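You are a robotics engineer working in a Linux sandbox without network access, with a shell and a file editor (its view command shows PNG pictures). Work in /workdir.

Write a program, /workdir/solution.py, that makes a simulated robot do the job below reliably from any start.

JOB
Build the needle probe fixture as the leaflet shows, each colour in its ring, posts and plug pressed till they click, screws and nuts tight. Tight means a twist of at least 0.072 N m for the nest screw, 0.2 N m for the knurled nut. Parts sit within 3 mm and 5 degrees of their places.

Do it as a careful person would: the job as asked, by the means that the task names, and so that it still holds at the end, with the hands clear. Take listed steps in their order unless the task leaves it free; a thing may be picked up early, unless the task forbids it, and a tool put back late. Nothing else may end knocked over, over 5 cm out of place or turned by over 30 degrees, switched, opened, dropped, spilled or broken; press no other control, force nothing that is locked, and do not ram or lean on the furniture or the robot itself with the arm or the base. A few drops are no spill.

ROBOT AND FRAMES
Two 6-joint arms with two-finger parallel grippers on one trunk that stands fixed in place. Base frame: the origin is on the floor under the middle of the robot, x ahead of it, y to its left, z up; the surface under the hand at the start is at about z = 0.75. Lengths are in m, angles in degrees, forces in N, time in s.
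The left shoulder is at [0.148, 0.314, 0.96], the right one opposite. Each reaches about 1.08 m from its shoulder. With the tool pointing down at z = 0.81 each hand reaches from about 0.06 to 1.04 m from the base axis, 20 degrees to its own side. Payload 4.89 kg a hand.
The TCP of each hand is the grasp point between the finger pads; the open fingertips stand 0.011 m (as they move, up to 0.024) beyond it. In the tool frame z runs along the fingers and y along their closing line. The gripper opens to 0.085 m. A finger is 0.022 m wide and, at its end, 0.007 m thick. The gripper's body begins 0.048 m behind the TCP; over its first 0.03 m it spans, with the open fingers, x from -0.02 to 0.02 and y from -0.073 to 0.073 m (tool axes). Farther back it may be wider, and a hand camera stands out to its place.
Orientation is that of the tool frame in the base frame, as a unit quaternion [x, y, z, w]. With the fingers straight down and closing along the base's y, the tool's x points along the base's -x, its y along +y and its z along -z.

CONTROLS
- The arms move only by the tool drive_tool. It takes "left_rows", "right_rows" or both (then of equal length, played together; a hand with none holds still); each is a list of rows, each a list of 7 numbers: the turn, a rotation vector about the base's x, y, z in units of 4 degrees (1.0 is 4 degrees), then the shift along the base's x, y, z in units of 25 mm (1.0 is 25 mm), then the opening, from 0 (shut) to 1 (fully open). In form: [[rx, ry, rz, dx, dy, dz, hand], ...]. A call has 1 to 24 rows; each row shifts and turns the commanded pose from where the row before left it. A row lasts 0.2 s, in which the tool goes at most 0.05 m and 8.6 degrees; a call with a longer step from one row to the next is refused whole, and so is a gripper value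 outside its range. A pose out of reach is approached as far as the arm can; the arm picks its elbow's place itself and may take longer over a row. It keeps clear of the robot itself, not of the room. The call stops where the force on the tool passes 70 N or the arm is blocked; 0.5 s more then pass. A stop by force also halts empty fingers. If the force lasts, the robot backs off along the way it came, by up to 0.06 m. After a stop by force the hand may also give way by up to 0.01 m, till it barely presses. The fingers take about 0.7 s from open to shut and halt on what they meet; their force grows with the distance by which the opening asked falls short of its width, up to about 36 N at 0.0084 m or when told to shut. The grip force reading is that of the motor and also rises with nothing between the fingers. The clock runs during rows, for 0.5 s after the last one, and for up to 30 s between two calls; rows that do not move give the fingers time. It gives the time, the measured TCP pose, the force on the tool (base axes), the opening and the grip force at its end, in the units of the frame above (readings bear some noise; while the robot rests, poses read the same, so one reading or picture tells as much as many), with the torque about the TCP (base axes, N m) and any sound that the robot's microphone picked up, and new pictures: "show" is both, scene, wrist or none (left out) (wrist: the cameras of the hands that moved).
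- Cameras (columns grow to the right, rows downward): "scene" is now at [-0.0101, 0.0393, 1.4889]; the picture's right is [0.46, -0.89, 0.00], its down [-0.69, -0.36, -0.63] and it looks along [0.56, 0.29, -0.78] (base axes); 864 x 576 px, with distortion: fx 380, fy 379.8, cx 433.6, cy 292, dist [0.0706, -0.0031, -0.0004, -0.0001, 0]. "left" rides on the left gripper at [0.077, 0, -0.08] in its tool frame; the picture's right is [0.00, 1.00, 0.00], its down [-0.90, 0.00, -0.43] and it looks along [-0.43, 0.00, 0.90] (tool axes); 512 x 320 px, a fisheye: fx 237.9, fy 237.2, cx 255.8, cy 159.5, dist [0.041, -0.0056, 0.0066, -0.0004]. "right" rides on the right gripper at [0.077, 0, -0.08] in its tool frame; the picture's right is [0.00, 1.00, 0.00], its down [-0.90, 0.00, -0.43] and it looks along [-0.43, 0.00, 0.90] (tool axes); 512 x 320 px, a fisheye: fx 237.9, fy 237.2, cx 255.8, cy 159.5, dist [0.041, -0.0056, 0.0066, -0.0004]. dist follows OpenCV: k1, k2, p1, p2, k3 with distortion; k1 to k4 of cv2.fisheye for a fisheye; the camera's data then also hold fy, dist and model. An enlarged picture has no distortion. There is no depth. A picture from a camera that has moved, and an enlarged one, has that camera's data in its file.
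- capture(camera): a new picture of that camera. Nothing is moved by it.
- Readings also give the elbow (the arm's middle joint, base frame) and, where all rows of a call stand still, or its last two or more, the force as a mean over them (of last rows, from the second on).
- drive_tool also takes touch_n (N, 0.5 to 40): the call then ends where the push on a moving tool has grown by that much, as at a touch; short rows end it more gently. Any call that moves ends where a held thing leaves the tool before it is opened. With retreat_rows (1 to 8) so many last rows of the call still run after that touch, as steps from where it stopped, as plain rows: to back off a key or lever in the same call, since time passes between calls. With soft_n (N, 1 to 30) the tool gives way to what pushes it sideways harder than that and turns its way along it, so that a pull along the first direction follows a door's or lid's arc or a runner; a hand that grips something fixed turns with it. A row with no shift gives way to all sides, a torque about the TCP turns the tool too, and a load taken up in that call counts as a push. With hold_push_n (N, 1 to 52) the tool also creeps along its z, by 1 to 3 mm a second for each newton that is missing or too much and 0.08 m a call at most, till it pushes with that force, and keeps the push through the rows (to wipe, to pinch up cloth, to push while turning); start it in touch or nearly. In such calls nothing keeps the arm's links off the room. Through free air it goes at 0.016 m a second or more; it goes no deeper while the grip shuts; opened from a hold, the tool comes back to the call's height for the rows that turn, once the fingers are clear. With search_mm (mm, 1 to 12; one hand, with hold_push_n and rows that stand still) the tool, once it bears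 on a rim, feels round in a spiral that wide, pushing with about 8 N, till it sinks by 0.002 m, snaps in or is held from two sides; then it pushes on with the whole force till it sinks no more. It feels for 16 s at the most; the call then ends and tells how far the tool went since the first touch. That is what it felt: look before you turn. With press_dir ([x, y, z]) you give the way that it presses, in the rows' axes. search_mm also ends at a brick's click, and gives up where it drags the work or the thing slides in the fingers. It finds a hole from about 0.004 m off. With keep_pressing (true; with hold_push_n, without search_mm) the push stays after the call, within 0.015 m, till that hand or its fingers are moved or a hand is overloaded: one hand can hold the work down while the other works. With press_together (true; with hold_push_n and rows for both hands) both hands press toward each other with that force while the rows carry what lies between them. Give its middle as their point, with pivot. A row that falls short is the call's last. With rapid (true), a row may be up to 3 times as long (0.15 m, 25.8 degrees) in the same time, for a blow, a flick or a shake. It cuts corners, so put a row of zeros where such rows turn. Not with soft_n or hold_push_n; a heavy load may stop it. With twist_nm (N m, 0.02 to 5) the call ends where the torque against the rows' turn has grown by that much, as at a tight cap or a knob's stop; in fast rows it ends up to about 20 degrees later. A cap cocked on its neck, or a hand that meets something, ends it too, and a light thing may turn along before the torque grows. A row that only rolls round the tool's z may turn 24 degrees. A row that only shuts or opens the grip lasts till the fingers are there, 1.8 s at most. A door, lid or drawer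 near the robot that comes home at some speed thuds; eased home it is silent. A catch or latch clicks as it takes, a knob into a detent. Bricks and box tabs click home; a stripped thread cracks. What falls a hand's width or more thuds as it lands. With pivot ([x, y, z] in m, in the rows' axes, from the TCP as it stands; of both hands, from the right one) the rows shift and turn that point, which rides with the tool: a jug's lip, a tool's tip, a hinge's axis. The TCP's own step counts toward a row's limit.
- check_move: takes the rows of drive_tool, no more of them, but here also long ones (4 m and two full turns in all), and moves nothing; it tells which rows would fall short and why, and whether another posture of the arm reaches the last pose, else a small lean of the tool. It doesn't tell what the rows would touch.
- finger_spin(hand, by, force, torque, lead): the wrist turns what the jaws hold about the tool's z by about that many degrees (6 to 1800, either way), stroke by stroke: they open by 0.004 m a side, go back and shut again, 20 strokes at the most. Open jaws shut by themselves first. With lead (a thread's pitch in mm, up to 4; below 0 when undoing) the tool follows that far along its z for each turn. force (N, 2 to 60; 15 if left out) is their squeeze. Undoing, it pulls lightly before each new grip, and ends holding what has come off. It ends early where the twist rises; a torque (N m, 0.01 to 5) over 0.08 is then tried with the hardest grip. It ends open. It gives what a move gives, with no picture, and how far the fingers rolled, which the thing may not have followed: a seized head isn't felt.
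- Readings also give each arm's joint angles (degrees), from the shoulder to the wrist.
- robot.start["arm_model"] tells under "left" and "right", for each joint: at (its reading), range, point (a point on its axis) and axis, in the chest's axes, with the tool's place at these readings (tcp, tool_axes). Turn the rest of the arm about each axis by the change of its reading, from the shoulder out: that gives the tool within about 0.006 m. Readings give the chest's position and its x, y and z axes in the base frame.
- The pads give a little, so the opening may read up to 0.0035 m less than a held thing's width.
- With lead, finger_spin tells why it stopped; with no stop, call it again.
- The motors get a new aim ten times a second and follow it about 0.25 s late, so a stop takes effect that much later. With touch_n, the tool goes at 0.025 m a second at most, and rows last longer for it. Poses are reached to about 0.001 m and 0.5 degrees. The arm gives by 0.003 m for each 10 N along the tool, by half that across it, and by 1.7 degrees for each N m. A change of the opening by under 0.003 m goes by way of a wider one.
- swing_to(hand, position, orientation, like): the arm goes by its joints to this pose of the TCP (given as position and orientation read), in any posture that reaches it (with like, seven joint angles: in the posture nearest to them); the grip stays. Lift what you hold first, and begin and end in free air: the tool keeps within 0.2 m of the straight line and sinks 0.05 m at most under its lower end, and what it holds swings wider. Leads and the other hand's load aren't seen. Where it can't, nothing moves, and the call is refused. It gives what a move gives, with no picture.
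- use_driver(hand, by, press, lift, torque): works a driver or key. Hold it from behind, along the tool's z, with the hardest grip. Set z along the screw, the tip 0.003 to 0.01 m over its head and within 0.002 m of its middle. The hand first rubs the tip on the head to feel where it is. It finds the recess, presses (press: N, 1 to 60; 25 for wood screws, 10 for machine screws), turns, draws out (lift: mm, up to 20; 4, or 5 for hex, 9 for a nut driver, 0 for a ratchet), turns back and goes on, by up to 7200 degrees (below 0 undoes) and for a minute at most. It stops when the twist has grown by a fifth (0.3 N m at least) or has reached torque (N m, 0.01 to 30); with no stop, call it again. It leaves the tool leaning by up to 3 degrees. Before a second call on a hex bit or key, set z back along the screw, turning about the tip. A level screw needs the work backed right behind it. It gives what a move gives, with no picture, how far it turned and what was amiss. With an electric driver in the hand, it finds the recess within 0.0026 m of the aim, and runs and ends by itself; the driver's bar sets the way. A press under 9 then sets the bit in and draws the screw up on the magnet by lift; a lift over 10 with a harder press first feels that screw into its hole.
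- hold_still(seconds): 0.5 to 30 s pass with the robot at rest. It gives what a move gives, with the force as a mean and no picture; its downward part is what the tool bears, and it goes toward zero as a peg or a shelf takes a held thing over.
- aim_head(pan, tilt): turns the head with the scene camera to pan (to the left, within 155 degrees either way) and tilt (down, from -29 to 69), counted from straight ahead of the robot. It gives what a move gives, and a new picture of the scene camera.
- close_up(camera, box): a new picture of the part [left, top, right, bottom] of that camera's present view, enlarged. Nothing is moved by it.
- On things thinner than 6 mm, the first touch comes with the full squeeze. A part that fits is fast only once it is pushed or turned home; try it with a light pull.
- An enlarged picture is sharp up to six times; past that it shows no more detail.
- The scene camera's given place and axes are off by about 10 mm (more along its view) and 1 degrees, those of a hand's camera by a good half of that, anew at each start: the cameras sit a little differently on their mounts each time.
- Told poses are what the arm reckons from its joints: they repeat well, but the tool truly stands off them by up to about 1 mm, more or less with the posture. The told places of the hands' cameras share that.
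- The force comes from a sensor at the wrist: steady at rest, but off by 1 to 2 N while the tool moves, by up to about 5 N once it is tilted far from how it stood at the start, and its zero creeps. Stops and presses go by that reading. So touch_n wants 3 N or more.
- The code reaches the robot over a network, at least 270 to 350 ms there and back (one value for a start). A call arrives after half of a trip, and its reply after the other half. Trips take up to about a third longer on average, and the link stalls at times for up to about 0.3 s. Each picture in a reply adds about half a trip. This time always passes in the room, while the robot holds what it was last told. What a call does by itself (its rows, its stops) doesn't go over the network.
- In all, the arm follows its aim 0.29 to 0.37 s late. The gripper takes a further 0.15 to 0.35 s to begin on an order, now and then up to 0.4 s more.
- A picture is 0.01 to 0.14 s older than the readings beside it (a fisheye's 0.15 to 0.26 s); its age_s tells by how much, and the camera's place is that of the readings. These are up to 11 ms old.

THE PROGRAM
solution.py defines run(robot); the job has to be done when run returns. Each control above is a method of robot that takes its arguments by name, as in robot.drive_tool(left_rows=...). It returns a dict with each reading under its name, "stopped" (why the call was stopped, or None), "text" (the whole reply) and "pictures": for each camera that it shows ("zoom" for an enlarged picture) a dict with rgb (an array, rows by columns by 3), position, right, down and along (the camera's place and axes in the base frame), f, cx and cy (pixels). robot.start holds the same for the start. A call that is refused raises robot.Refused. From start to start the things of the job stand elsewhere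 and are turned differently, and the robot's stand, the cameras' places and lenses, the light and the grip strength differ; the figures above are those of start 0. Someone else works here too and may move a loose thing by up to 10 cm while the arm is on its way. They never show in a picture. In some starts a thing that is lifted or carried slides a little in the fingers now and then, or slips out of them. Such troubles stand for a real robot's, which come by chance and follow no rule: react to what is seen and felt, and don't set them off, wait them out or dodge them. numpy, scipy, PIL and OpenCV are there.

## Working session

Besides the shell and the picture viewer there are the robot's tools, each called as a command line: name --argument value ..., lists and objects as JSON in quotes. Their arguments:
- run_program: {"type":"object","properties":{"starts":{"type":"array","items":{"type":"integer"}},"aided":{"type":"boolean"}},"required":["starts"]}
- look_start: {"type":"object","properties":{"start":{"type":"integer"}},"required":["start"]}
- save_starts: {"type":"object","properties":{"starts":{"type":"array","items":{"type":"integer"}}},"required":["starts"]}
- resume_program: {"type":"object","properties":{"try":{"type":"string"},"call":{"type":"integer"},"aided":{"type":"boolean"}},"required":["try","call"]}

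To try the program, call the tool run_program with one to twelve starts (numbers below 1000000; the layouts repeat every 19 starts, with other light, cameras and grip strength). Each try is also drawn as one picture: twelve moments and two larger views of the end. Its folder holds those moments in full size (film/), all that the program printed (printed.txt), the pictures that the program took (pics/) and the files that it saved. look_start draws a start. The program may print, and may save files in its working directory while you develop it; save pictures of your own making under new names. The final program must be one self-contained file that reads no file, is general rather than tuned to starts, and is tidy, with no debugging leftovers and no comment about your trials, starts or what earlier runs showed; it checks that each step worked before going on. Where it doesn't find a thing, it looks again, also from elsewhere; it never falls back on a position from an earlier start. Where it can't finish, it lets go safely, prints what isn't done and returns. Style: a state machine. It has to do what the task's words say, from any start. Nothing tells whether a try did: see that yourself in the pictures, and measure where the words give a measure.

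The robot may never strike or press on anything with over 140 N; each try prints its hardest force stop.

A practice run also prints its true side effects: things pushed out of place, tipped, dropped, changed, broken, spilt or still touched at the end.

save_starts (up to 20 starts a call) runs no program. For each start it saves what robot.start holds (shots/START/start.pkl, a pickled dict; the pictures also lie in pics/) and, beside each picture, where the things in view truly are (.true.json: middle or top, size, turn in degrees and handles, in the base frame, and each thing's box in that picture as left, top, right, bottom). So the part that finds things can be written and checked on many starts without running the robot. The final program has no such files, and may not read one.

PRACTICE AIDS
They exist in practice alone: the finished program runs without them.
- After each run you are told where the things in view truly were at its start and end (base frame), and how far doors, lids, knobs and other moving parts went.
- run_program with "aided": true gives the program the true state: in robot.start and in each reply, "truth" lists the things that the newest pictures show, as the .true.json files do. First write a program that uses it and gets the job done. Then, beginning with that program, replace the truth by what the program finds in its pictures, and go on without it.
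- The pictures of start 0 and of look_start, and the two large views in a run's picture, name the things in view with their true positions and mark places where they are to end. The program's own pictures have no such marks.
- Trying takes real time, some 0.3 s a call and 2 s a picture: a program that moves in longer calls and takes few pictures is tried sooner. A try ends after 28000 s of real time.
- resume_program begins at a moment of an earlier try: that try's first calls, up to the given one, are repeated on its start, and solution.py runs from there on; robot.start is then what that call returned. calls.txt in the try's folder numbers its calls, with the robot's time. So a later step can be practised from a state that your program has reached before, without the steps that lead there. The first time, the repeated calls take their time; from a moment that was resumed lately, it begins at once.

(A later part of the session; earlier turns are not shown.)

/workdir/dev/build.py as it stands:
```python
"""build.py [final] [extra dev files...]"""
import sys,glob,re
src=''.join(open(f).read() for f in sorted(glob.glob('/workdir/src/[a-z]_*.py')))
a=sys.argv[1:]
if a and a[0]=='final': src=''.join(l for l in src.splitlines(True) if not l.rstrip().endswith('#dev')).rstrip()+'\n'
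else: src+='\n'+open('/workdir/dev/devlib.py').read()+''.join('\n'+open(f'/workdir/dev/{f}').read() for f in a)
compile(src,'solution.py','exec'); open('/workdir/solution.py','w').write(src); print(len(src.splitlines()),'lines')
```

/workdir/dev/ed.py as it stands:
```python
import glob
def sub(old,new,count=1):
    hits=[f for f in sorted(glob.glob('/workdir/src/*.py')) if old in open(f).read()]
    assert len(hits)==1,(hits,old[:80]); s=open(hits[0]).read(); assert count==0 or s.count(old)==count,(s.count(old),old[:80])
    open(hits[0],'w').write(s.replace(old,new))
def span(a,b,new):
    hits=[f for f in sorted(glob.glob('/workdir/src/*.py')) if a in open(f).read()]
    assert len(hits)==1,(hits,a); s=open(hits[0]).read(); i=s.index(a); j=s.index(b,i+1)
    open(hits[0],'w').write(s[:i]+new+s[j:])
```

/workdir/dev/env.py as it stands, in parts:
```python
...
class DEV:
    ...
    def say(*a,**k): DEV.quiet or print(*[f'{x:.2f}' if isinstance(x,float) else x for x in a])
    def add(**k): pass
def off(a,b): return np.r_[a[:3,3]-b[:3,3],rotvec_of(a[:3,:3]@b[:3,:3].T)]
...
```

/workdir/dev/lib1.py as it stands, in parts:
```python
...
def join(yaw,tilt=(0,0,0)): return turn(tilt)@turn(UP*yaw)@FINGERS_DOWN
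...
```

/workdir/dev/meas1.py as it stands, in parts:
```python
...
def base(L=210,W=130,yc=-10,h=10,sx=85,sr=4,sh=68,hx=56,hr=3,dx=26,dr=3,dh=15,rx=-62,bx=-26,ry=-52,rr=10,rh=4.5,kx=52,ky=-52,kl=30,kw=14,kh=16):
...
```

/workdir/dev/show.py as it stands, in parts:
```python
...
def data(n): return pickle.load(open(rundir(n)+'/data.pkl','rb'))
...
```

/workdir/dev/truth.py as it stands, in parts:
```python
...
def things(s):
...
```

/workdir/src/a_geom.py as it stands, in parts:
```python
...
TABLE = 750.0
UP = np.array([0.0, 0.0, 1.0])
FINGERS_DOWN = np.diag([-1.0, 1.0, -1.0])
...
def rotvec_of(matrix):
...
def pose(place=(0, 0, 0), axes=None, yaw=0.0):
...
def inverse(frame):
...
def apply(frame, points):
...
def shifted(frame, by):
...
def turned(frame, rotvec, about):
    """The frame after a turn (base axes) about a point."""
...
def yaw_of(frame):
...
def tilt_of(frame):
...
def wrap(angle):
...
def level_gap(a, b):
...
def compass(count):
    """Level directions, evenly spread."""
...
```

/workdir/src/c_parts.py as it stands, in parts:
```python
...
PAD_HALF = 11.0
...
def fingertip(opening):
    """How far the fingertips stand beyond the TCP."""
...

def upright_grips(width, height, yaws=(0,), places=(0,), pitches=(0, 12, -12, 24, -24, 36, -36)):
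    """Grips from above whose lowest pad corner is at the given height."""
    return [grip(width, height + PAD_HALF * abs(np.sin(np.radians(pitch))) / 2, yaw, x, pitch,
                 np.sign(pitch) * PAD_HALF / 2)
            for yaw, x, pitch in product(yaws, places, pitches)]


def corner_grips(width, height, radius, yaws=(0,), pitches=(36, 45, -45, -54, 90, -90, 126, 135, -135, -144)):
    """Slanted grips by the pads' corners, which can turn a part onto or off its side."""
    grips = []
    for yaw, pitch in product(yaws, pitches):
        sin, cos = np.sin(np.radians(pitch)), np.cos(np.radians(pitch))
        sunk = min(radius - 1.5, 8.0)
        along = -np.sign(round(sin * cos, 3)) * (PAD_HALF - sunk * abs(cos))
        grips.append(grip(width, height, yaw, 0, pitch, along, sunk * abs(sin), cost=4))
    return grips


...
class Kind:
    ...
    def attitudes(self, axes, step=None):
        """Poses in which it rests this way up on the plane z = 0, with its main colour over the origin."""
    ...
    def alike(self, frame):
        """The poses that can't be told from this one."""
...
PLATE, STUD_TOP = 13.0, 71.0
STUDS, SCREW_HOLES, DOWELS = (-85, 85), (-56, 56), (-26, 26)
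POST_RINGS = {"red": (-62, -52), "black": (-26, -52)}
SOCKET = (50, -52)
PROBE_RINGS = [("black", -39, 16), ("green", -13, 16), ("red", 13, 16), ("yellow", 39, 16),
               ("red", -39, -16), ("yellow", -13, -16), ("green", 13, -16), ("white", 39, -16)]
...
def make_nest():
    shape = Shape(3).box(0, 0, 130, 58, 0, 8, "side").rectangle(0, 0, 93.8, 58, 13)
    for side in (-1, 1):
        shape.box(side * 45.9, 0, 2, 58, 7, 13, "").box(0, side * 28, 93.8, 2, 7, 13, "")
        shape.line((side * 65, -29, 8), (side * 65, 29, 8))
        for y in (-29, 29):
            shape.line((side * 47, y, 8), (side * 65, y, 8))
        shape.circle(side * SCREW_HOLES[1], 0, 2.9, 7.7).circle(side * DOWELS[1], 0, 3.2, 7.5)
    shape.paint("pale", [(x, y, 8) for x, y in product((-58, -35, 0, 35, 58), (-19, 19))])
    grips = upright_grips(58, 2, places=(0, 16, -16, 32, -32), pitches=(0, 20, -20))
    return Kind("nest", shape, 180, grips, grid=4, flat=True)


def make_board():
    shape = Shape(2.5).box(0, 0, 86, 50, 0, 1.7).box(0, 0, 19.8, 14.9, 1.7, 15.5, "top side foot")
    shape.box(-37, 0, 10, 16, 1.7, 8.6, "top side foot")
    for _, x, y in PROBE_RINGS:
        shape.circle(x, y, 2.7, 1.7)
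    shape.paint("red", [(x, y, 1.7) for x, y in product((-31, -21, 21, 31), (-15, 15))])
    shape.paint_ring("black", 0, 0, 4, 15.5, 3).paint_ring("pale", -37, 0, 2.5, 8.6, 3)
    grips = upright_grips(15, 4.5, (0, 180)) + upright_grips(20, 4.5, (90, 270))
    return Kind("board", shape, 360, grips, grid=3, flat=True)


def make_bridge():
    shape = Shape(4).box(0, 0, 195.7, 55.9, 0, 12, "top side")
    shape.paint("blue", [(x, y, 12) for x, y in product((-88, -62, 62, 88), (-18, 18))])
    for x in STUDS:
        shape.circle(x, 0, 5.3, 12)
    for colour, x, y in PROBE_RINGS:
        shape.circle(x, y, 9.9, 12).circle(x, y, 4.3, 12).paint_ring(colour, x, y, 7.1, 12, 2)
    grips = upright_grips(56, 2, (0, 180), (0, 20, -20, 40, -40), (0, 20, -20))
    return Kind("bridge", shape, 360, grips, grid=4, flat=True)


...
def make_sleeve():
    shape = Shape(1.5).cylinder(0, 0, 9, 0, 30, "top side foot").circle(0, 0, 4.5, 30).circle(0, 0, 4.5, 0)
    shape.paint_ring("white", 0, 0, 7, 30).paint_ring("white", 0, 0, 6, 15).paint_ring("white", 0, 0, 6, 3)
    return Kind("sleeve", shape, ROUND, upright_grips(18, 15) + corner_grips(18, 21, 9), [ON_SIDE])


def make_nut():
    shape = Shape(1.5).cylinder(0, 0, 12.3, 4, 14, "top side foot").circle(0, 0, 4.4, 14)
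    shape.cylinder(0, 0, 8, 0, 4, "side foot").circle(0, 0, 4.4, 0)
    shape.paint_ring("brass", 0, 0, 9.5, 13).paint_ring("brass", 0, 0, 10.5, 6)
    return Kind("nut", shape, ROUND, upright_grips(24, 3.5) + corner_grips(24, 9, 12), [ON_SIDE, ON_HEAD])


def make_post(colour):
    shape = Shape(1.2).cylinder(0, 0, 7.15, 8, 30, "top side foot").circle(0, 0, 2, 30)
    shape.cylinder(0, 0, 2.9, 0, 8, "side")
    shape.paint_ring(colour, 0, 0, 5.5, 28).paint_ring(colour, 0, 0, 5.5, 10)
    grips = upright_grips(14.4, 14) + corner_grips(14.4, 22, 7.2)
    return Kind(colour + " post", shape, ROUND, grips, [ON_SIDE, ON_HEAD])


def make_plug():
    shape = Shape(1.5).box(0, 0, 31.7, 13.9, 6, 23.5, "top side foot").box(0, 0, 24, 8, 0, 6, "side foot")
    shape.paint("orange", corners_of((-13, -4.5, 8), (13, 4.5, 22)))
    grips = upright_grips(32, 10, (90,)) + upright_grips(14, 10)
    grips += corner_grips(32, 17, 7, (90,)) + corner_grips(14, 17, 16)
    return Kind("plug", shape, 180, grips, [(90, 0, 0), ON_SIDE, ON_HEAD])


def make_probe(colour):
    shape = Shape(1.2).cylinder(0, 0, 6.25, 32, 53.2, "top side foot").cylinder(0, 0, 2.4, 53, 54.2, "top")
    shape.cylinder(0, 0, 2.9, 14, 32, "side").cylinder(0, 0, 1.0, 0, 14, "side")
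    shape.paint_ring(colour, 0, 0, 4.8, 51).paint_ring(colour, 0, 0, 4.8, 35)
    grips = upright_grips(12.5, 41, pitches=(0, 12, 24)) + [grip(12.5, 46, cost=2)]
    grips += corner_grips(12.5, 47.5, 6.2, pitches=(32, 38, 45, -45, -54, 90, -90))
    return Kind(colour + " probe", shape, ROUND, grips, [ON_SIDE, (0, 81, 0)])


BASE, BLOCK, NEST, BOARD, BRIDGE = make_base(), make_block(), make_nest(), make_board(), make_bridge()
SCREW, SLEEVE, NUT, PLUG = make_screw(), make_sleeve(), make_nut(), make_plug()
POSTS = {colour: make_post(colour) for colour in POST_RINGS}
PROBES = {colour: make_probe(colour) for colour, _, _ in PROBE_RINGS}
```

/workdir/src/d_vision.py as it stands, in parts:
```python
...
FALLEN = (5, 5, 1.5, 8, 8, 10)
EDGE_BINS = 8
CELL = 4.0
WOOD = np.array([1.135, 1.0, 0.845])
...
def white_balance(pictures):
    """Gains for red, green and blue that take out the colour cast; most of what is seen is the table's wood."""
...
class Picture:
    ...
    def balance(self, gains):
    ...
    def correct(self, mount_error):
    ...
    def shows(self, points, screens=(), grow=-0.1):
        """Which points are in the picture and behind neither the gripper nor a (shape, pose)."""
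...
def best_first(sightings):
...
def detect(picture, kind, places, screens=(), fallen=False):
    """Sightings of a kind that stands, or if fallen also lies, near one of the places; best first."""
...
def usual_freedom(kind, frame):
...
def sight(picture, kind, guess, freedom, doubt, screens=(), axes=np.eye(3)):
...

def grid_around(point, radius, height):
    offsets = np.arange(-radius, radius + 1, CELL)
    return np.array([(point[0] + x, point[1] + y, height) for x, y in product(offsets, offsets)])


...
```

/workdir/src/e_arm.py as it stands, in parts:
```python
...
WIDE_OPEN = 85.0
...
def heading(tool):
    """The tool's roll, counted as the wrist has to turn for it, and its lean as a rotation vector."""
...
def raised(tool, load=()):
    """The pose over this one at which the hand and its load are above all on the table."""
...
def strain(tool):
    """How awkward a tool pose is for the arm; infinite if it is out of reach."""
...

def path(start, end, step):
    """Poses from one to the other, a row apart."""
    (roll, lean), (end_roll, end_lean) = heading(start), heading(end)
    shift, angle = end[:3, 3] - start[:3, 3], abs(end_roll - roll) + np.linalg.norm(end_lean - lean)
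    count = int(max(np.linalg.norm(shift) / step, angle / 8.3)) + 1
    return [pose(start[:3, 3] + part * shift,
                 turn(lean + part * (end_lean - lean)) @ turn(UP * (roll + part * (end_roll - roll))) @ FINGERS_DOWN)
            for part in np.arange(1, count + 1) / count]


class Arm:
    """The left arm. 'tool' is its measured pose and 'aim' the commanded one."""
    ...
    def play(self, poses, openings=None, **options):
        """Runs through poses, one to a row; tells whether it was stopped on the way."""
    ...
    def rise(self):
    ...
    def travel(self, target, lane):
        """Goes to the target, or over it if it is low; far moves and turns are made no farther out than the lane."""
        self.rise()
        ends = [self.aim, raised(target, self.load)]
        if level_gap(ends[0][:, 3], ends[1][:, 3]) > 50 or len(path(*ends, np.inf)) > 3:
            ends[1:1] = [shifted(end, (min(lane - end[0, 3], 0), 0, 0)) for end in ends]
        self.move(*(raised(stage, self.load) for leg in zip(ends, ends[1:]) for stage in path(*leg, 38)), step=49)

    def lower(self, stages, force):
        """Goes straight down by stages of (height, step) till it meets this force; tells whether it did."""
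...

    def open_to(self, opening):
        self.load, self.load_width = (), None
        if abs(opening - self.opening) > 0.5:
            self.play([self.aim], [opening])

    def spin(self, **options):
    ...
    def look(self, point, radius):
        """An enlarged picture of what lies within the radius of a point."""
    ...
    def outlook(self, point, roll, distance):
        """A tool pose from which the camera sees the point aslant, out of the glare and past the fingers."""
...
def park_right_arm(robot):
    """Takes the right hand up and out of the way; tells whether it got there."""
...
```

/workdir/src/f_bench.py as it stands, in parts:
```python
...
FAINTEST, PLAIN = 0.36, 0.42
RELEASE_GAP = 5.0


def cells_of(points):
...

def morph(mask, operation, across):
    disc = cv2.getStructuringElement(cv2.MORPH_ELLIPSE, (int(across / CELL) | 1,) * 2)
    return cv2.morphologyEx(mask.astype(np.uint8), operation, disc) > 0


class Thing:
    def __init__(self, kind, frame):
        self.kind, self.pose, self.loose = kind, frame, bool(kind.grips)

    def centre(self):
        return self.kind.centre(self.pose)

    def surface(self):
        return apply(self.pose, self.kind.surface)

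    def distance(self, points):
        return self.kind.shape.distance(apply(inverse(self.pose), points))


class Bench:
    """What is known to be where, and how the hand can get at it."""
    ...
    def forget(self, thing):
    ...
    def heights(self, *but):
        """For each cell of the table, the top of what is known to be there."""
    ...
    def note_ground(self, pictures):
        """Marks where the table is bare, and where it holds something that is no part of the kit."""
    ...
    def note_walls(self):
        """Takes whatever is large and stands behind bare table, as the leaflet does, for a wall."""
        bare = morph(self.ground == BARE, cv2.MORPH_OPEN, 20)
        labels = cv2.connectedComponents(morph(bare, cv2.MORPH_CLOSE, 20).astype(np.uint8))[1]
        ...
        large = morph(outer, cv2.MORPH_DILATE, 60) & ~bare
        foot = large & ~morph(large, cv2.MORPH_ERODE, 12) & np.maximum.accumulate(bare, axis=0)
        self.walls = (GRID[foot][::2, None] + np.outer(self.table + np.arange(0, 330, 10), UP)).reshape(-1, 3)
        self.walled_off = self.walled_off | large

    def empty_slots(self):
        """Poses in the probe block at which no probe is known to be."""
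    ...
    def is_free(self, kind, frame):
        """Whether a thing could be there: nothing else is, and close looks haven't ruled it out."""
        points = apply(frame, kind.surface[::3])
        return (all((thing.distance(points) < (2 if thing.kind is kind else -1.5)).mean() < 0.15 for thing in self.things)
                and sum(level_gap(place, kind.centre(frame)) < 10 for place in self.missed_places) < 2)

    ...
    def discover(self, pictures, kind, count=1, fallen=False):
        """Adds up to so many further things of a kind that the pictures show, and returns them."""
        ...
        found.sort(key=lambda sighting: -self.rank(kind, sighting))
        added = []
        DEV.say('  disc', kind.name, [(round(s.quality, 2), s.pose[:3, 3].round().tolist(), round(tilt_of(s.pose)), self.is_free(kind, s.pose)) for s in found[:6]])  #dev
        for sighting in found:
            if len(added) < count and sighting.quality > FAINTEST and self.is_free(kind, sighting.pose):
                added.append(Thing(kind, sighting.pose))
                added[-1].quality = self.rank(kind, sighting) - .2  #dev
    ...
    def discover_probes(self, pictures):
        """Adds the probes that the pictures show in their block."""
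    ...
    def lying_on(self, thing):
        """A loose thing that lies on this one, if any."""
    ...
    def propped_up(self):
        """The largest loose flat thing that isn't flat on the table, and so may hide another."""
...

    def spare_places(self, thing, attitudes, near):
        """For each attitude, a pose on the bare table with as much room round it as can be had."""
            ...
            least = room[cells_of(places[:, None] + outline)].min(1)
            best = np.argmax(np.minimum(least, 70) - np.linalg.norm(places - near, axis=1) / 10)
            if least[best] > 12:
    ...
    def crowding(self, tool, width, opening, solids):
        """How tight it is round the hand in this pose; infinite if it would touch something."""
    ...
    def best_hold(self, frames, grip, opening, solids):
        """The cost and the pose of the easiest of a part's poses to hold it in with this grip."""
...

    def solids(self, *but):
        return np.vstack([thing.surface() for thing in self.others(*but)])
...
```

View /tmp/a.png

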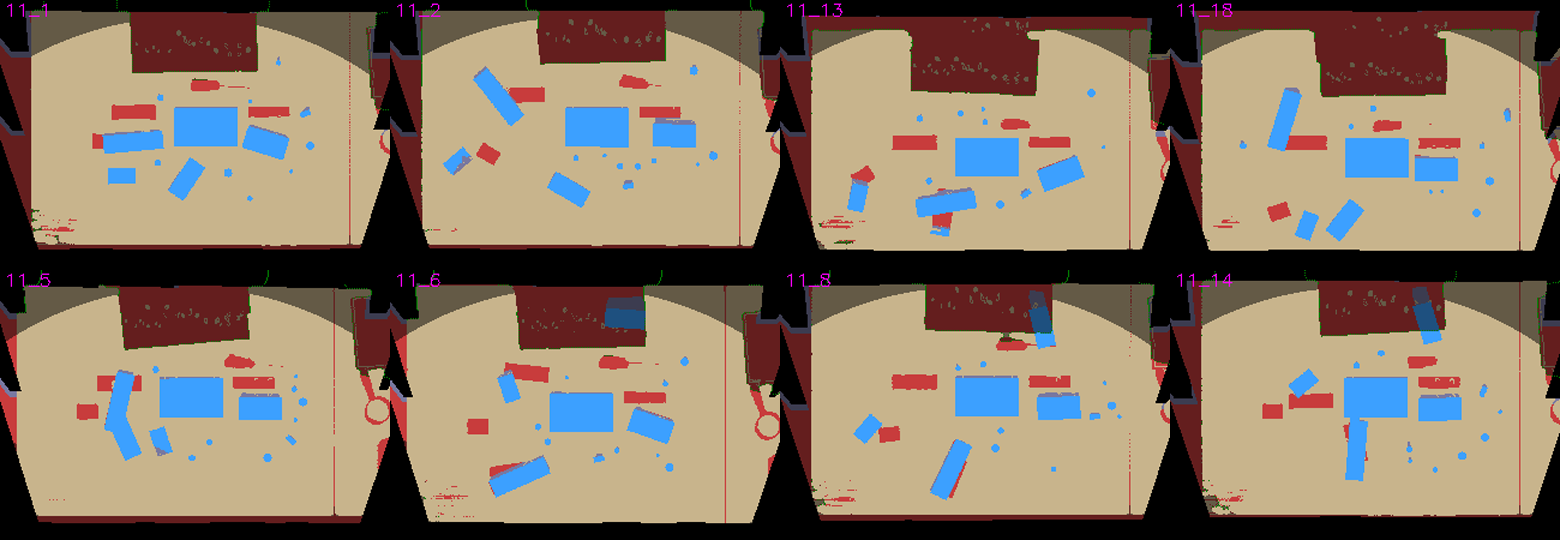

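```bash
cd /workdir/dev; python3 - <<'E'
from ed import *
span("def morph(mask","class Thing:",'''def morph(mask, operation, across):
    return cv2.morphologyEx(mask.astype(np.uint8), operation, np.ones((int(across / CELL) | 1,) * 2)) > 0


''')
span('''        bare = morph(self.ground == BARE, cv2.MORPH_OPEN, 20)''','''        foot = large''','''        bare = self.ground == BARE
        labels = cv2.connectedComponents(morph(bare, cv2.MORPH_CLOSE, 12).astype(np.uint8))[1]
        bare &= labels == np.bincount(labels[bare], minlength=1).argmax()
        labels = cv2.connectedComponents(morph(~bare, cv2.MORPH_OPEN, 130).astype(np.uint8))[1]
        outer = np.isin(labels, np.r_[labels[-1], labels[:, 0], labels[:, -1]]) & (labels > 0)
        large = morph(outer, cv2.MORPH_DILATE, 20) & ~bare
''')
sub('''        return (all((thing.distance(points) < (2 if''','''        return (points[:, 2].min() > self.table - 6 and not self.walled_off[cells_of(frame[:3, 3])]
                and all((thing.distance(points) < (2 if''')
E
cat > ../src/g_machine.py <<'E'
# ---------------------------------------------------------------- the job

# 'place' is the part's pose on the base. It meets the fixture 'entry' above that place, is turned
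# rather than pushed for the last 'thread', and 'clicks' if it has to be pressed home.
Step = namedtuple("Step", "kind place entry thread clicks", defaults=(0, False))
STEPS = [Step(NEST, pose((0, 0, PLATE)), 6),
         *(Step(SCREW, pose((x, 0, 9)), 12, thread=3) for x in SCREW_HOLES),
         Step(BOARD, pose((0, 0, 21)), 5),
         *(Step(SLEEVE, pose((x, 0, PLATE)), STUD_TOP - PLATE) for x in STUDS),
         Step(BRIDGE, pose((0, 0, 43)), STUD_TOP - 43),
         *(Step(NUT, pose((x, 0, 55)), STUD_TOP - 55, thread=7) for x in STUDS),
         *(Step(PROBES[colour], pose((x, y, 23)), 32) for colour, x, y in PROBE_RINGS),
         Step(PLUG, pose((*SOCKET, PLATE)), 6, clicks=True),
         *(Step(POSTS[colour], pose((*POST_RINGS[colour], 5)), 8, clicks=True) for colour in ("black", "red"))]
STOCK = [(BRIDGE, 1), (NEST, 1), (BOARD, 1), (PLUG, 1), (NUT, 2), *((post, 1) for post in POSTS.values()),
         (SLEEVE, 2), (SCREW, 2)]
SURVEY_SPOTS = np.array([(560, y, TABLE) for y in (745, 495, 245, -5)] + [(815, y, TABLE) for y in (-5, 245, 495, 745)])
SURVEY_ROLLS = (0, 80, -80)
MOST_TRIES = 14
SCREW_PITCH, SCREW_TWIST, SCREW_STROKE = 0.8, 0.11, np.linspace(22, -22, 7)
NUT_PITCH, NUT_TWIST = 1.25, 0.32


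class State(Enum):
    SURVEY = auto()
    CALIBRATE = auto()
    TAKE_STOCK = auto()
    CHOOSE = auto()
    SEARCH = auto()
    APPROACH = auto()
    GRASP = auto()
    PLACE = auto()
    PUT_BACK = auto()
    TURN_SCREW = auto()
    TURN_NUT = auto()
    CHECK = auto()
    RECOVER = auto()
    REVIEW = auto()
    END = auto()


class Builder:
    """The state machine: each state is the method of its name and returns the next state."""

    def __init__(self, robot):
        self.robot, self.arm, self.bench = robot, Arm(robot), Bench()
        DEV.bench, DEV.builder = self.bench, self  #dev
        self.pictures, self.base, self.lane = [], None, SURVEY_SPOTS[:, 0].max()
        self.fitted, self.tries, self.number = {}, [0] * len(STEPS), 0
        self.thing, self.plan, self.aside, self.fastened = None, None, False, False
        self.last_seen = None

    @property
    def step(self):
        return STEPS[self.number]

    @property
    def goal(self):
        return self.base @ self.step.place

    def build(self):
        state = State.SURVEY
        while state is not State.END:
            DEV.tag = f"{state.name} {self.step.kind.name}"; DEV.say(state.name, self.number, self.step.kind.name)  #dev
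            try:
                state = getattr(self, state.name.lower())()
            except (Dropped, Blocked, self.robot.Refused) as trouble:
                DEV.say(state.name, self.step.kind.name, repr(trouble), self.arm.tool[:3, 3], loud=True)  #dev
                self.tries[self.number] += 1
                state = State.RECOVER if self.bench.things and self.tries[self.number] <= MOST_TRIES else State.END

    def finish(self):
        """Lets go, takes the hand away and tells what isn't done."""
        for action in (self.put_back, self.retire):
            try:
                action()
            except (Dropped, Blocked, self.robot.Refused):
                print(f"The arm could not {action.__name__.replace('_', ' ')}.")
        left = [step.kind.name for number, step in enumerate(STEPS) if number not in self.fitted]
        print("Not done: " + ", ".join(left) if left else "The fixture is built.")

    def retire(self):
        self.arm.travel(pose((480, 480, TABLE + 280), FINGERS_DOWN), self.lane)

    def view(self, point, roll, distance):
        """A wide picture of a place, or None if the arm can't bring the camera there."""
        tool = self.arm.outlook(point, roll, distance)
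        if strain(tool) == np.inf or self.bench.crowding(tool, 0, WIDE_OPEN, self.bench.walls) == np.inf:
            return None
        self.arm.opening = WIDE_OPEN
        self.arm.travel(tool, self.lane)
        return self.arm.look(point, 0.48 * distance)

    # ---- getting to know the bench

    def survey(self):
        if not park_right_arm(self.robot):
            return State.END
        for roll in SURVEY_ROLLS:
            self.pictures += filter(None, (self.view(spot, roll, 425) for spot in SURVEY_SPOTS))
            self.arm.gains = white_balance(self.pictures)
            for picture in self.pictures:
                picture.balance(self.arm.gains)
            places = GRID[WITHIN_REACH] + UP * TABLE
            found = best_first(sighting for picture in self.pictures for sighting in detect(picture, BASE, places))
            if found and found[0].quality > PLAIN:
                self.base = found[0].pose
                self.lane = self.base[0, 3] + 25
                return State.CALIBRATE
        return State.END

    def calibrate(self):
        """Finds how the camera sits on the hand, from views of the base all round and a touch on its plate."""
        arm, middle, pictures, frames = self.arm, BASE.centre(self.base), [], []
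        places = grid_around(apply(self.base, BASE.anchor), 32, self.base[2, 3])
        for roll, aside, distance in ((100, 0, 240), (0, 90, 300), (0, -90, 300), (-100, 0, 240)):
            arm.travel(arm.outlook(middle + (0, aside, 0), roll, distance), self.lane)
            picture = arm.look(middle, 150)
            found = detect(picture, BASE, places)
            if found and found[0].quality > 0.6:
                pictures.append(picture)
                frames.append(found[0].pose)
        tip = fingertip(0)
        arm.opening = 0
        arm.travel(pose(apply(self.base, (0, 28, PLATE)), FINGERS_DOWN), self.lane)
        touched = arm.lower([(TABLE + PLATE + tip + 10, 10), (TABLE + tip - 5, 1.5)], 5)
        plate_height = arm.tool[2, 3] - tip
        arm.rise()
        if touched and len(pictures) >= 3:
            arm.mount_error, self.base, misfit = calibrate(pictures, frames, plate_height)
            DEV.say('cal', off(arm.mount_error, np.eye(4)), self.base[:3, 3], yaw_of(self.base), misfit, loud=True); DEV.data.update(err=arm.mount_error, base=self.base, gains=arm.gains)  #dev
            if misfit < 0.7:
                return State.TAKE_STOCK
        self.tries[0] += 4
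        return State.CALIBRATE if self.tries[0] < MOST_TRIES else State.END

    def take_stock(self):
        bench = self.bench
        for picture in self.pictures:
            picture.correct(self.arm.mount_error)
        bench.table = self.base[2, 3]
        bench.things.append(Thing(BASE, self.base))
        bench.note_ground(self.pictures)
        bench.note_walls()
        bench.discover(self.pictures, BLOCK)
        bench.discover_probes(self.pictures)
        for kind, count in STOCK:
            bench.discover(self.pictures, kind, count)
        bench.ground[:] = UNSEEN
        bench.note_ground(self.pictures)
        DEV.say('stock', len(bench.things), loud=True); DEV.data.update(ground=bench.ground.copy())  #dev
        return State.CHOOSE

    # ---- finding a part

    def choose(self):
        """Picks the first step that is left, and the thing to take for it or out of its way."""
        left = [number for number in range(len(STEPS)) if number not in self.fitted]
        if not left:
            return State.REVIEW
        self.number, self.fastened = left[0], False
        self.tries[self.number] += 1
        if self.tries[self.number] > MOST_TRIES:
            return State.END
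        ready = self.bench.loose(self.step.kind)
        if ready:
            self.thing = self.bench.lying_on(ready[0]) or ready[0]
        else:
            self.thing = self.bench.propped_up() if self.last_seen is None else None
        return State.APPROACH if self.thing else State.SEARCH

    def search(self):
        """Looks round where the part was last seen, and then over the whole table, from several sides."""
        kind, bench = self.step.kind, self.bench
        near = self.goal[:3, 3] if self.last_seen is None else np.r_[self.last_seen[:2], bench.table]
        spots = sorted(SURVEY_SPOTS, key=lambda spot: level_gap(spot, near))
        views = [(near, roll, 290) for roll in (*SURVEY_ROLLS, 150, -140)]
        views += [(spot, roll, 400) for roll in SURVEY_ROLLS for spot in spots]
        for picture in filter(None, (self.view(*view) for view in views)):
            bench.revise(picture)
            if kind in PROBES.values():
                bench.discover_probes([picture])
            if bench.loose(kind) or bench.discover([picture], kind, fallen=True):
                bench.note_ground([picture])
                return State.CHOOSE
        return State.END

    def lose(self, place):
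        self.bench.forget(self.thing)
        self.last_seen = place
        return State.CHOOSE

    def make_plan(self):
        """A plan to fit the thing, or else to put it aside so that it is easier to take."""
        thing, bench = self.thing, self.bench
        self.aside = False
        if thing.kind is self.step.kind:
            plan = bench.plan(thing, [shifted(self.goal, UP * self.step.thread)])
            if plan:
                return plan
        self.aside = True
        for goals in bench.resting_places(thing):
            plan = bench.plan(thing, goals)
            if plan:
                return plan
        return None

    def approach(self):
        """Goes over the thing and measures it from there."""
        arm, bench, thing = self.arm, self.bench, self.thing
        self.plan = self.make_plan()
        for _ in range(3):
            if not self.plan:
                DEV.say('no plan', thing.kind.name, thing.pose[:3, 3], tilt_of(thing.pose), loud=True)  #dev
                break
            DEV.say('  plan', self.plan.cost, 'aside', self.aside, 'tool', self.plan.tool[:3, 3], *heading(self.plan.tool), 'goal', *heading(self.plan.goal @ self.plan.grip.tool))  #dev
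            arm.opening = WIDE_OPEN
            arm.travel(self.plan.tool, self.lane)
            picture = arm.look(thing.centre(), thing.kind.radius + 30)
            seen = recognise(picture, thing.kind, thing.pose, bench.screens(thing))
            DEV.say('  seen', seen.quality, off(seen.pose, thing.pose), loud=seen.quality < PLAIN); DEV.add(kind=thing.kind.name, guess=thing.pose, pose=seen.pose, q=seen.quality)  #dev
            if seen.quality < PLAIN:
                bench.failed_tools.append(self.plan.tool)
                break
            thing.pose = seen.pose
            bench.note_ground([picture])
            self.plan = self.make_plan()
            if self.plan and is_near(raised(self.plan.tool), arm.tool):
                return State.GRASP
        bench.missed_places.append(thing.centre())
        return self.lose(thing.centre())

    # ---- moving a part

    def grasp(self):
        arm, plan = self.arm, self.plan
        arm.travel(plan.tool, self.lane)
        arm.open_to(plan.opening)
        arm.lower([(plan.tool[2, 3] + 4, 10), (plan.tool[2, 3], 2)], 5)
        if arm.tool[2, 3] < plan.tool[2, 3] + 3:
            arm.open_to(0)
            if abs(arm.width - plan.grip.width) < 2.5:
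                arm.hold(apply(inverse(plan.grip.tool), self.thing.kind.corners))
                arm.rise()
                return State.PLACE
        DEV.say('grasp failed', self.thing.kind.name, arm.tool[2, 3] - plan.tool[2, 3], arm.width, loud=True)  #dev
        self.bench.failed_tools.append(plan.tool)
        arm.open_to(plan.opening)
        arm.rise()
        return State.CHOOSE

    def measure_grip(self, grip):
        """How the part sits in the fingers now, or None if the picture doesn't show it."""
        kind, tool = self.thing.kind, self.arm.tool
        expected = tool @ inverse(grip.tool)
        seen = find_in_hand(self.arm.look(apply(expected, kind.corners.mean(0)), kind.radius + 12), kind, expected, tool)
        DEV.say('  in hand', kind.name, seen.quality, off(inverse(tool) @ seen.pose, inverse(tool) @ expected), loud=seen.quality < PLAIN or np.abs(off(seen.pose, expected)).max() > 2.5); DEV.add(kind=kind.name, guess=expected, pose=seen.pose, q=seen.quality)  #dev
        return grip._replace(tool=inverse(seen.pose) @ tool) if seen.quality > FAINTEST else None

    def place(self):
        """Brings the part over its goal, lines it up as it sits in the fingers and lowers it by feel."""
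        arm, bench, thing = self.arm, self.bench, self.thing
        grip, goal = self.plan.grip, self.plan.goal
        arm.travel(goal @ grip.tool, self.lane)
        for nudge in (np.zeros(3), np.zeros(3), *(1.2 * compass(4))):
            grip = self.measure_grip(grip)
            if not grip:
                break
            if not bench.can_hold(thing, goal, grip):
                self.aside, goal = True, bench.resting_place(thing, grip)
                if goal is None:
                    break
            arm.hold(apply(inverse(grip.tool), thing.kind.corners))
            target = shifted(goal @ grip.tool, nudge)
            arm.travel(target, self.lane)
            if self.seat(target[2, 3]):
                thing.pose = goal
                arm.open_to(grip.width + RELEASE_GAP)
                arm.rise()
                return State.CHOOSE if self.aside else State.CHECK
            arm.rise()
        return State.PUT_BACK

    def seat(self, height):
        """Lowers the hand till the part stops; tells whether that was with the tool at this height."""
        arm, step = self.arm, self.step
        entry = height + (self.thing.kind.corners[:, 2].max() / 2 if self.aside else step.entry - step.thread)
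        arm.lower([(entry + 4, 10), (entry - 3, 1.5), (height + 4, 5), (height - 4, 1.5)], 4 if self.aside else 6)
        DEV.say('  seat', self.thing.kind.name, arm.tool[2, 3] - height, loud=abs(arm.tool[2, 3] - height) > 1.5 and not step.clicks)  #dev
        if step.clicks and not self.aside and arm.tool[2, 3] < entry - 1.5:
            heard = "heard" in arm.text
            arm.lower([(height - 12, 1)], 20)
            self.fastened = heard or "heard" in arm.text
            DEV.say('  press', self.fastened, arm.tool[2, 3] - height, loud=not self.fastened)  #dev
            return self.fastened
        return arm.tool[2, 3] < height + (step.entry - step.thread - 1.5 if step.kind is NUT else 2)

    def put_back(self):
        """Sets a held part down where it was taken."""
        arm = self.arm
        if not arm.load_width:
            return State.CHOOSE
        DEV.say('put back', self.thing.kind.name, loud=True)  #dev
        arm.travel(self.plan.tool, self.lane)
        arm.lower([(self.plan.tool[2, 3] + 30, 10), (self.plan.tool[2, 3], 2)], 4)
        arm.open_to(self.plan.opening)
        arm.rise()
        self.bench.failed_tools.append(self.plan.tool)
        return State.CHOOSE

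    def recover(self):
        """After a drop or a blocked move: gets clear and finds out where the part is."""
        place = self.arm.tool[:3, 3]
        if self.arm.load_width:
            return State.PUT_BACK
        self.arm.open_to(min(self.arm.width + RELEASE_GAP, WIDE_OPEN))
        self.arm.rise()
        if self.thing is None or self.thing not in self.bench.things or not self.thing.loose:
            return State.CHOOSE
        if self.thing.kind is self.step.kind and level_gap(place, self.goal[:, 3]) < 50:
            return State.CHECK
        return self.lose(place)

    # ---- fastening and checking

    def height_over(self, picture, number, thing):
        """How far above its place the picture shows a step's part, or None if it isn't there."""
        step = STEPS[number]
        goal = self.base @ step.place
        seen = best_first(sight(picture, step.kind, shifted(goal, UP * lift), IN_PLACE, 1.2, self.bench.screens(thing))
                          for lift in np.arange(0, step.thread + 3, 2.0))[0]
        DEV.say('  check', step.kind.name, seen.quality, off(seen.pose, goal), loud=seen.quality < PLAIN); DEV.add(kind=step.kind.name, guess=goal, pose=seen.pose, q=seen.quality)  #dev
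        there = seen.quality > FAINTEST and level_gap(seen.pose[:, 3], goal[:, 3]) < 2.5 and tilt_of(seen.pose) < 4
        return seen.pose[2, 3] - goal[2, 3] if there else None

    def check(self):
        """Looks whether the part is in its place; a screw or nut goes on to be turned and comes back here."""
        step, thing = self.step, self.thing
        self.arm.open_to(WIDE_OPEN)
        height = self.height_over(self.arm.look(step.kind.centre(self.goal), step.kind.radius + 15), self.number, thing)
        if height is not None:
            thing.pose = shifted(self.goal, UP * height)
            if step.thread and not self.fastened:
                return State.TURN_SCREW if step.kind is SCREW else State.TURN_NUT
            if height < 2 and (self.fastened or not step.clicks):
                thing.pose, thing.loose, self.last_seen = self.goal, False, None
                self.fitted[self.number] = thing
                return State.CHOOSE
        DEV.say('check failed', step.kind.name, height, loud=True)  #dev
        return self.lose(self.goal[:3, 3]) if height is None else State.CHOOSE

    def turn_screw(self):
        """Turns the head with the pads' corners, in strokes short enough to clear the nest's rim."""
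        arm, axis = self.arm, self.goal[:3, 3]
        facing = pose(yaw=0 if self.step.place[0, 3] > 0 else 180)
        hold = self.goal @ facing @ SCREW.grips[0].tool
        height, loose, firm = float(self.step.thread), SCREW.grips[0].width + 3.2, 0
        arm.opening = loose
        arm.travel(turned(hold, UP * SCREW_STROKE[0], axis), self.lane)
        arm.lower([(hold[2, 3] + height + 6, 10), (hold[2, 3] + height, 2)], 5)
        for _ in range(70):
            height = max(height - SCREW_PITCH * np.ptp(SCREW_STROKE) / 360, 0.8)
            stroke = [turned(shifted(hold, UP * height), UP * angle, axis) for angle in SCREW_STROKE]
            arm.open_to(0)
            arm.play(stroke[1:], twist_nm=SCREW_TWIST)
            firm = firm + 1 if "twist" in arm.stop else 0
            DEV.say('  stroke', _, firm, arm.moment[2])  #dev
            if firm == 3:
                self.fastened = True
                break
            back = [place for place in stroke[::-1] if wrap(yaw_of(place) - yaw_of(arm.aim)) > 0.5] or stroke[:1]
            arm.play([arm.aim, *back], [loose] * (len(back) + 1))
        DEV.say('screw', _, self.fastened, loud=True)  #dev
        arm.open_to(loose)
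        arm.rise()
        return State.CHECK if self.fastened else State.END

    def turn_nut(self):
        arm, grip = self.arm, NUT.grips[0]
        frame = self.bench.best_hold(NUT.alike(self.thing.pose), grip, grip.width + 10, self.bench.solids(self.thing))[1]
        hold = shifted(frame @ grip.tool, UP * 1.5)
        arm.opening = grip.width + 10
        arm.travel(hold, self.lane)
        arm.lower([(hold[2, 3], 10)], 5)
        for _ in range(5):
            arm.spin(by=1800, lead=NUT_PITCH, torque=NUT_TWIST)
            self.fastened = "twist" in arm.stop
            if self.fastened:
                break
        DEV.say('nut', _, self.fastened, hold[2, 3] - arm.tool[2, 3], loud=True)  #dev
        arm.rise()
        arm.travel(hold, self.lane)
        return State.CHECK if self.fastened else State.END

    def review(self):
        """Looks at the whole fixture from three sides; a part on top that has left its place is done again."""
        middle = apply(self.base, (0, -10, 35))
        pictures = list(filter(None, (self.view(middle, roll, 260) for roll in (-60, 0, 60))))
        gone = [number for number, thing in self.fitted.items()
                if thing.kind not in (NEST, SCREW, BOARD, SLEEVE)
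                and all(self.height_over(picture, number, thing) is None for picture in pictures)]
        DEV.say('review', gone, loud=True)  #dev
        for number in gone:
            self.thing = self.fitted.pop(number)
            self.lose(self.thing.centre())
        return State.CHOOSE if gone else State.END


def run(robot):
    builder = Builder(robot)
    builder.build()
    builder.finish()
E
python3 - <<'E'
from ed import *
sub('''def grid_around(point''','''def recognise(picture, kind, frame, screens):
    """The best sighting of a thing that should be about where it was."""
    freedom = usual_freedom(kind, frame)
    return best_first(sight(picture, kind, shifted(frame, offset), freedom, 1.2 * kind.grid, screens)
                      for offset in (np.zeros(3), *(2.5 * compass(6))))[0]


def find_in_hand(picture, kind, expected, tool):
    """The best sighting of a held part, which may have slid or swung between the pads."""
    axes, pads = tool[:3, :3], apply(tool, (0, 0, 18))
    steady = sight(picture, kind, expected, HELD, 1.2, axes=axes)
    starts = [shifted(turned(expected, axes[:, 1] * angle, pads), axes @ (x, 0, z))
              for angle, (x, z) in product((0, -12, 12, -24, 24), ((0, 0), (0, 4), (0, 8), (-4, 2), (4, 2)))]
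    slid = best_first(sight(picture, kind, start, SLID, 2, axes=axes) for start in starts)[0]
    DEV.say('    steady', steady.quality, 'slid', slid.quality, off(inverse(tool) @ slid.pose, inverse(tool) @ expected))  #dev
    return slid if slid.quality > steady.quality + 0.04 else steady


def grid_around(point''')
sub("EDGE_BINS = 8\n","HELD = (1, 0.5, 0.3, 0.5, 1, 0.5)\nSLID = (5, 0.5, 5, 1, 12, 1)\nIN_PLACE = (0.4, 0.4, 3, 1, 1, 1)\nEDGE_BINS = 8\n")
sub('''        if level_gap(ends[0][:, 3], ends[1][:, 3]) > 50 or len(path(*ends, np.inf)) > 3:''','''        if not is_near(*ends):''')
sub('''def path(start, end, step):''','''def is_near(tool, other):
    return level_gap(tool[:, 3], other[:, 3]) < 45 and np.linalg.norm(rotvec_of(tool[:3, :3] @ other[:3, :3].T)) < 35


def path(start, end, step):''')
sub('''    def open_to(self, opening):''','''    def hold(self, corners):
        """Notes that a part with these corners (tool frame) is between the fingers."""
        self.load, self.load_width = corners, self.width

    def open_to(self, opening):''')
sub('''    def spare_places(self, thing, attitudes, near):''','''    def revise(self, picture):
        """Forgets the loose things that the picture should show and doesn't, and finds the block anew."""
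        for thing in [thing for thing in self.things if thing.loose or thing.kind is BLOCK]:
            screens = self.screens(thing)
            if (picture.shows(apply(thing.pose, thing.kind.shape.spots), screens).mean() > 0.8
                    and recognise(picture, thing.kind, thing.pose, screens).quality < 0.3):
                DEV.say('  gone', thing.kind.name, loud=True)  #dev
                self.forget(thing)
        if all(thing.kind is not BLOCK for thing in self.things):
            self.discover([picture], BLOCK)

    def resting_places(self, thing):
        """Lists of poses at which to set a thing down: upright first, and then on its side."""
        kind = thing.kind
        if kind in PROBES.values():
            yield self.empty_slots()
        else:
            yield self.spare_places(thing, kind.attitudes(np.eye(3), 45))
        if kind.rests:
            yield self.spare_places(thing, kind.attitudes(kind.rests[0], 90)[1::2])

    def resting_place(self, thing, grip):
        """Where to set down a thing that is held with this grip, or None."""
        for goals in self.resting_places(thing):
            frames = [frame for goal in goals for frame in thing.kind.alike(goal)]
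            frame = self.best_hold(frames, grip, grip.width + RELEASE_GAP, self.solids(thing))[1]
            if frame is not None:
                return frame
        return None

    def spare_places(self, thing, attitudes):''')
sub("np.linalg.norm(places - near, axis=1) / 10","np.linalg.norm(places - (thing.centre() + HANDY) / 2, axis=1) / 10")
sub("RELEASE_GAP = 5.0\n","RELEASE_GAP = 5.0\nHANDY = np.array([480.0, 380.0, TABLE])\n")
sub('''    def solids(self, *but):''','''    def can_hold(self, thing, frame, grip):
        return self.best_hold([frame], grip, grip.width + RELEASE_GAP, self.solids(thing))[1] is not None

    def solids(self, *but):''')
E
cat > p1.py <<'E'
from v2 import *
for r in sys.argv[1:]:
    b=bench(r); base=b.things[0].pose; out=[]
    for st in STEPS:
        t=time.time(); L=b.loose(st.kind)
        blk=(b.lying_on(L[0]) if L else b.propped_up())
        if blk:
            for g in b.resting_places(blk):
                p=b.plan(blk,g)
                if p: out.append(f'ASIDE {blk.kind.name} c{p.cost:.0f} {p.goal[:2,3].round()} y{yaw_of(p.goal):.0f}'); blk.pose=p.goal; break
        if not L: out.append('NONE '+st.kind.name); b.things.append(Thing(st.kind,base@st.place)); b.things[-1].loose=False; continue
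        th=L[0]; p=b.plan(th,[shifted(base@st.place,UP*st.thread)])
        if not p: out.append(f'NOPLAN {st.kind.name} {th.pose[:2,3].round()}')
        else:
            (y0,l0),(y1,l1)=heading(p.tool),heading(p.goal@p.grip.tool); n=np.linalg.norm
            out.append(f"{st.kind.name[:6]} c{p.cost:.0f} {y0:.0f}"+(f"/{n(l0):.0f}" if n(l0)>4 else '')+f">{y1:.0f}"+(f"/{n(l1):.0f}" if n(l1)>4 else '')+(f" {time.time()-t:.0f}s" if time.time()-t>2 else ''))
        th.pose=base@st.place; th.loose=False
    print(r,'; '.join(out))
E
export OMP_NUM_THREADS=1; (python3 v2.py 11_13 11_6  >/tmp/o1 2>&1 & python3 v2.py 11_8 11_14 >/tmp/o2 2>&1; wait); cat /tmp/o1 /tmp/o2 | grep -o "nest[^;]*"; (python3 p1.py 11_1 11_2 11_13 11_18 >/tmp/o1 2>&1 & python3 p1.py 11_5 11_6 11_8 11_14 >/tmp/o2 2>&1; wait); cat /tmp/o1 /tmp/o2
```

```text
nest 5s  MISSING
nest 4s 0.37@920,251,32y111t22
nest 5s  MISSING
nest 4s  MISSING
11_1 nest c4 -34>-90; screw c8 -0/15>90/15; screw c8 0/15>-90/15; board c3 -89>90; sleeve c1 0>0; sleeve c1 -0>0; bridge c2 -85/4>-90; nut c0 -0>0; nut c0 -0>0; black  c1 28>0; green  c2 28>-75; red pr c2 28>-75; yellow c1 -2>-75; red pr c1 28>0; yellow c4 -2>-45; green  c4 -2>-45; white  c4 -2>-45; plug c1 18>0; black  c1 0>0; red po c13 15/36>-30/36
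11_2 nest c14 60/17>90/20; screw c8 0/15>90/15; screw c8 -0/15>-90/15; board c3 -49>90; sleeve c1 0>-0; sleeve c1 0>-0; bridge c10 39/7>-90; nut c10 -15/24>-0/24; nut c0 0>-0; black  c1 43>-0; green  c2 43>75; red pr c2 43>75; yellow c1 -2>75; red pr c1 43>-0; yellow c4 -2>45; green  c4 -2>45; white  c4 -2>45; plug c1 12>-0; black  c1 0>-0; red po c5 0>-30
11_13 ASIDE bridge c5 [812. 764.] y180; NONE nest; screw c8 0/15>90/15; screw c8 -0/15>-90/15; board c3 -13/9>90; sleeve c1 0>-0; sleeve c1 -0>-0; bridge c1 -0>90; nut c5 -15/12>-0/12; nut c0 0>-0; black  c1 -24>-0; green  c2 -24>75; red pr c2 -24>75; yellow c1 6>75; red pr c1 -24>-0; yellow c4 6>45; green  c4 6>45; white  c4 6>45; plug c1 36>-0; black  c1 0>-0; red po c5 -0>-30
11_18 nest c4 -38>90; screw c9 0/15>90/15; screw c8 -0/15>-90/15; board c2 69>-0; sleeve c4 -0/12>-0/12; sleeve c1 0>-0; NOPLAN bridge [796. 655.]; nut c0 0>-0; nut c0 -0>-0; black  c1 -44>-0; green  c2 -44>75; red pr c2 -44>75; yellow c1 1>75; red pr c1 -44>-0; yellow c4 1>45; green  c4 1>45; white  c4 1>45; plug c6 -76/12>-0/12; black  c1 0>-0; red po c5 -0>-30
11_5 ASIDE bridge c3 [540. 780.] y0; nest c4 24>-90; screw c8 0/15>90/15; screw c8 -0/15>-90/15; board c2 -71>0; sleeve c1 0>0; sleeve c1 -0>0; bridge c1 -0>-90; nut c0 0>0; nut c0 0>0; black  c1 45>0; green  c2 45>-75; red pr c2 45>-75; yellow c1 -0>-75; red pr c1 45>0; yellow c4 -0>-45; green  c4 -0>-45; white  c4 -0>-45; plug c1 -40>0; black  c1 -0>0; red po c5 -0>-30
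11_6 NOPLAN nest [920. 251.]; screw c8 0/15>90/15; screw c8 -0/15>-90/15; board c3 -72/9>-0; sleeve c1 0>-0; sleeve c1 -0>-0; bridge c8 -66>-90; nut c4 0/12>-0/12; nut c0 0>-0; black  c1 26>-0; green  c2 26>75; red pr c2 26>75; yellow c1 -4>75; red pr c1 26>-0; yellow c4 -4>45; green  c4 -4>45; white  c4 -4>45; plug c1 10>-0; black  c1 0>-0; red po c5 0>-30
11_8 ASIDE bridge c8 [540. 220.] y0; NONE nest; screw c9 -0/15>90/15; screw c8 -0/15>-90/15; board c2 50>-0; sleeve c1 0>-0; sleeve c1 -0>-0; bridge c1 -0>-90; nut c0 -0>-0; nut c0 -0>-0; black  c1 -43>-0; green  c2 -43>75; red pr c2 -43>75; yellow c1 2>75; red pr c1 -43>-0; yellow c4 2>45; green  c4 2>45; white  c4 2>45; plug c2 6>-0; black  c1 -0>-0; red po c5 -0>-30
11_14 ASIDE bridge c6 [556. 556.] y180; NONE nest; screw c8 -0/15>90/15; screw c8 0/15>-90/15; board c3 -51>90; sleeve c1 -0>-0; sleeve c1 -0>-0; bridge c1 0>90; nut c0 -0>-0; nut c0 -0>-0; black  c1 -43>-0; green  c2 -43>75; red pr c2 -43>75; yellow c1 2>75; red pr c1 -43>-0; yellow c4 2>45; green  c4 2>45; white  c4 2>45; plug c2 68>-0; black  c1 0>-0; red po c5 -0>-30
```

```bash
cd /workdir/dev; python3 - <<'E'
from ed import *
span("def upright_grips(","def corner_grips(",'''def upright_grips(width, heights, yaws=(0,), places=(0,), pitches=(0, 12, -12, 24, -24, 36, -36)):
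    """Grips from above whose lowest pad corner is at one of the heights, best at the first."""
    return [grip(width, height + PAD_HALF * abs(np.sin(np.radians(pitch))) / 2, yaw, x, pitch,
                 np.sign(pitch) * PAD_HALF / 2, cost=2 * heights.index(height))
            for height, yaw, x, pitch in product(heights, yaws, places, pitches)]


''')
sub("upright_grips(58, 2, places","upright_grips(58, (2, 5), places")
sub("upright_grips(15, 4.5, (0, 180)) + upright_grips(20, 4.5, (90, 270))","upright_grips(15, (4.5,), (0, 180)) + upright_grips(20, (4.5,), (90, 270))")
sub("upright_grips(56, 2, (0, 180)","upright_grips(56, (2, 4, 6), (0, 180)")
sub("upright_grips(18, 15)","upright_grips(18, (15, 21))")
sub("upright_grips(24, 3.5)","upright_grips(24, (3.5, 7))")
sub("upright_grips(14.4, 14)","upright_grips(14.4, (14, 22))")
sub("upright_grips(32, 10, (90,)) + upright_grips(14, 10)","upright_grips(32, (10,), (90,)) + upright_grips(14, (10,))")
sub("upright_grips(12.5, 41, pitches=(0, 12, 24)) + [grip(12.5, 46, cost=2)]","upright_grips(12.5, (41, 46), pitches=(0, 12, 24))")
sub("sighting.quality > FAINTEST and self.is_free(kind, sighting.pose):\n                added","sighting.quality > least and self.is_free(kind, sighting.pose):\n                added")
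sub("        added = []\n","        added, least = [], 0.55 if kind.flat else PLAIN\n")
E
python3 p1.py 11_18; python3 build.py
```

```text
11_18 nest c4 -38>90; screw c9 0/15>90/15; screw c8 -0/15>-90/15; board c2 69>-0; sleeve c4 -0/12>-0/12; sleeve c1 0>-0; bridge c6 -17/17>90; nut c0 0>-0; nut c0 -0>-0; black  c1 -44>-0; green  c2 -44>75; red pr c2 -44>75; yellow c1 1>75; red pr c1 -44>-0; yellow c4 1>45; green  c4 1>45; white  c4 1>45; plug c6 -76/12>-0/12; black  c1 0>-0; red po c5 -0>-30
1630 lines
```

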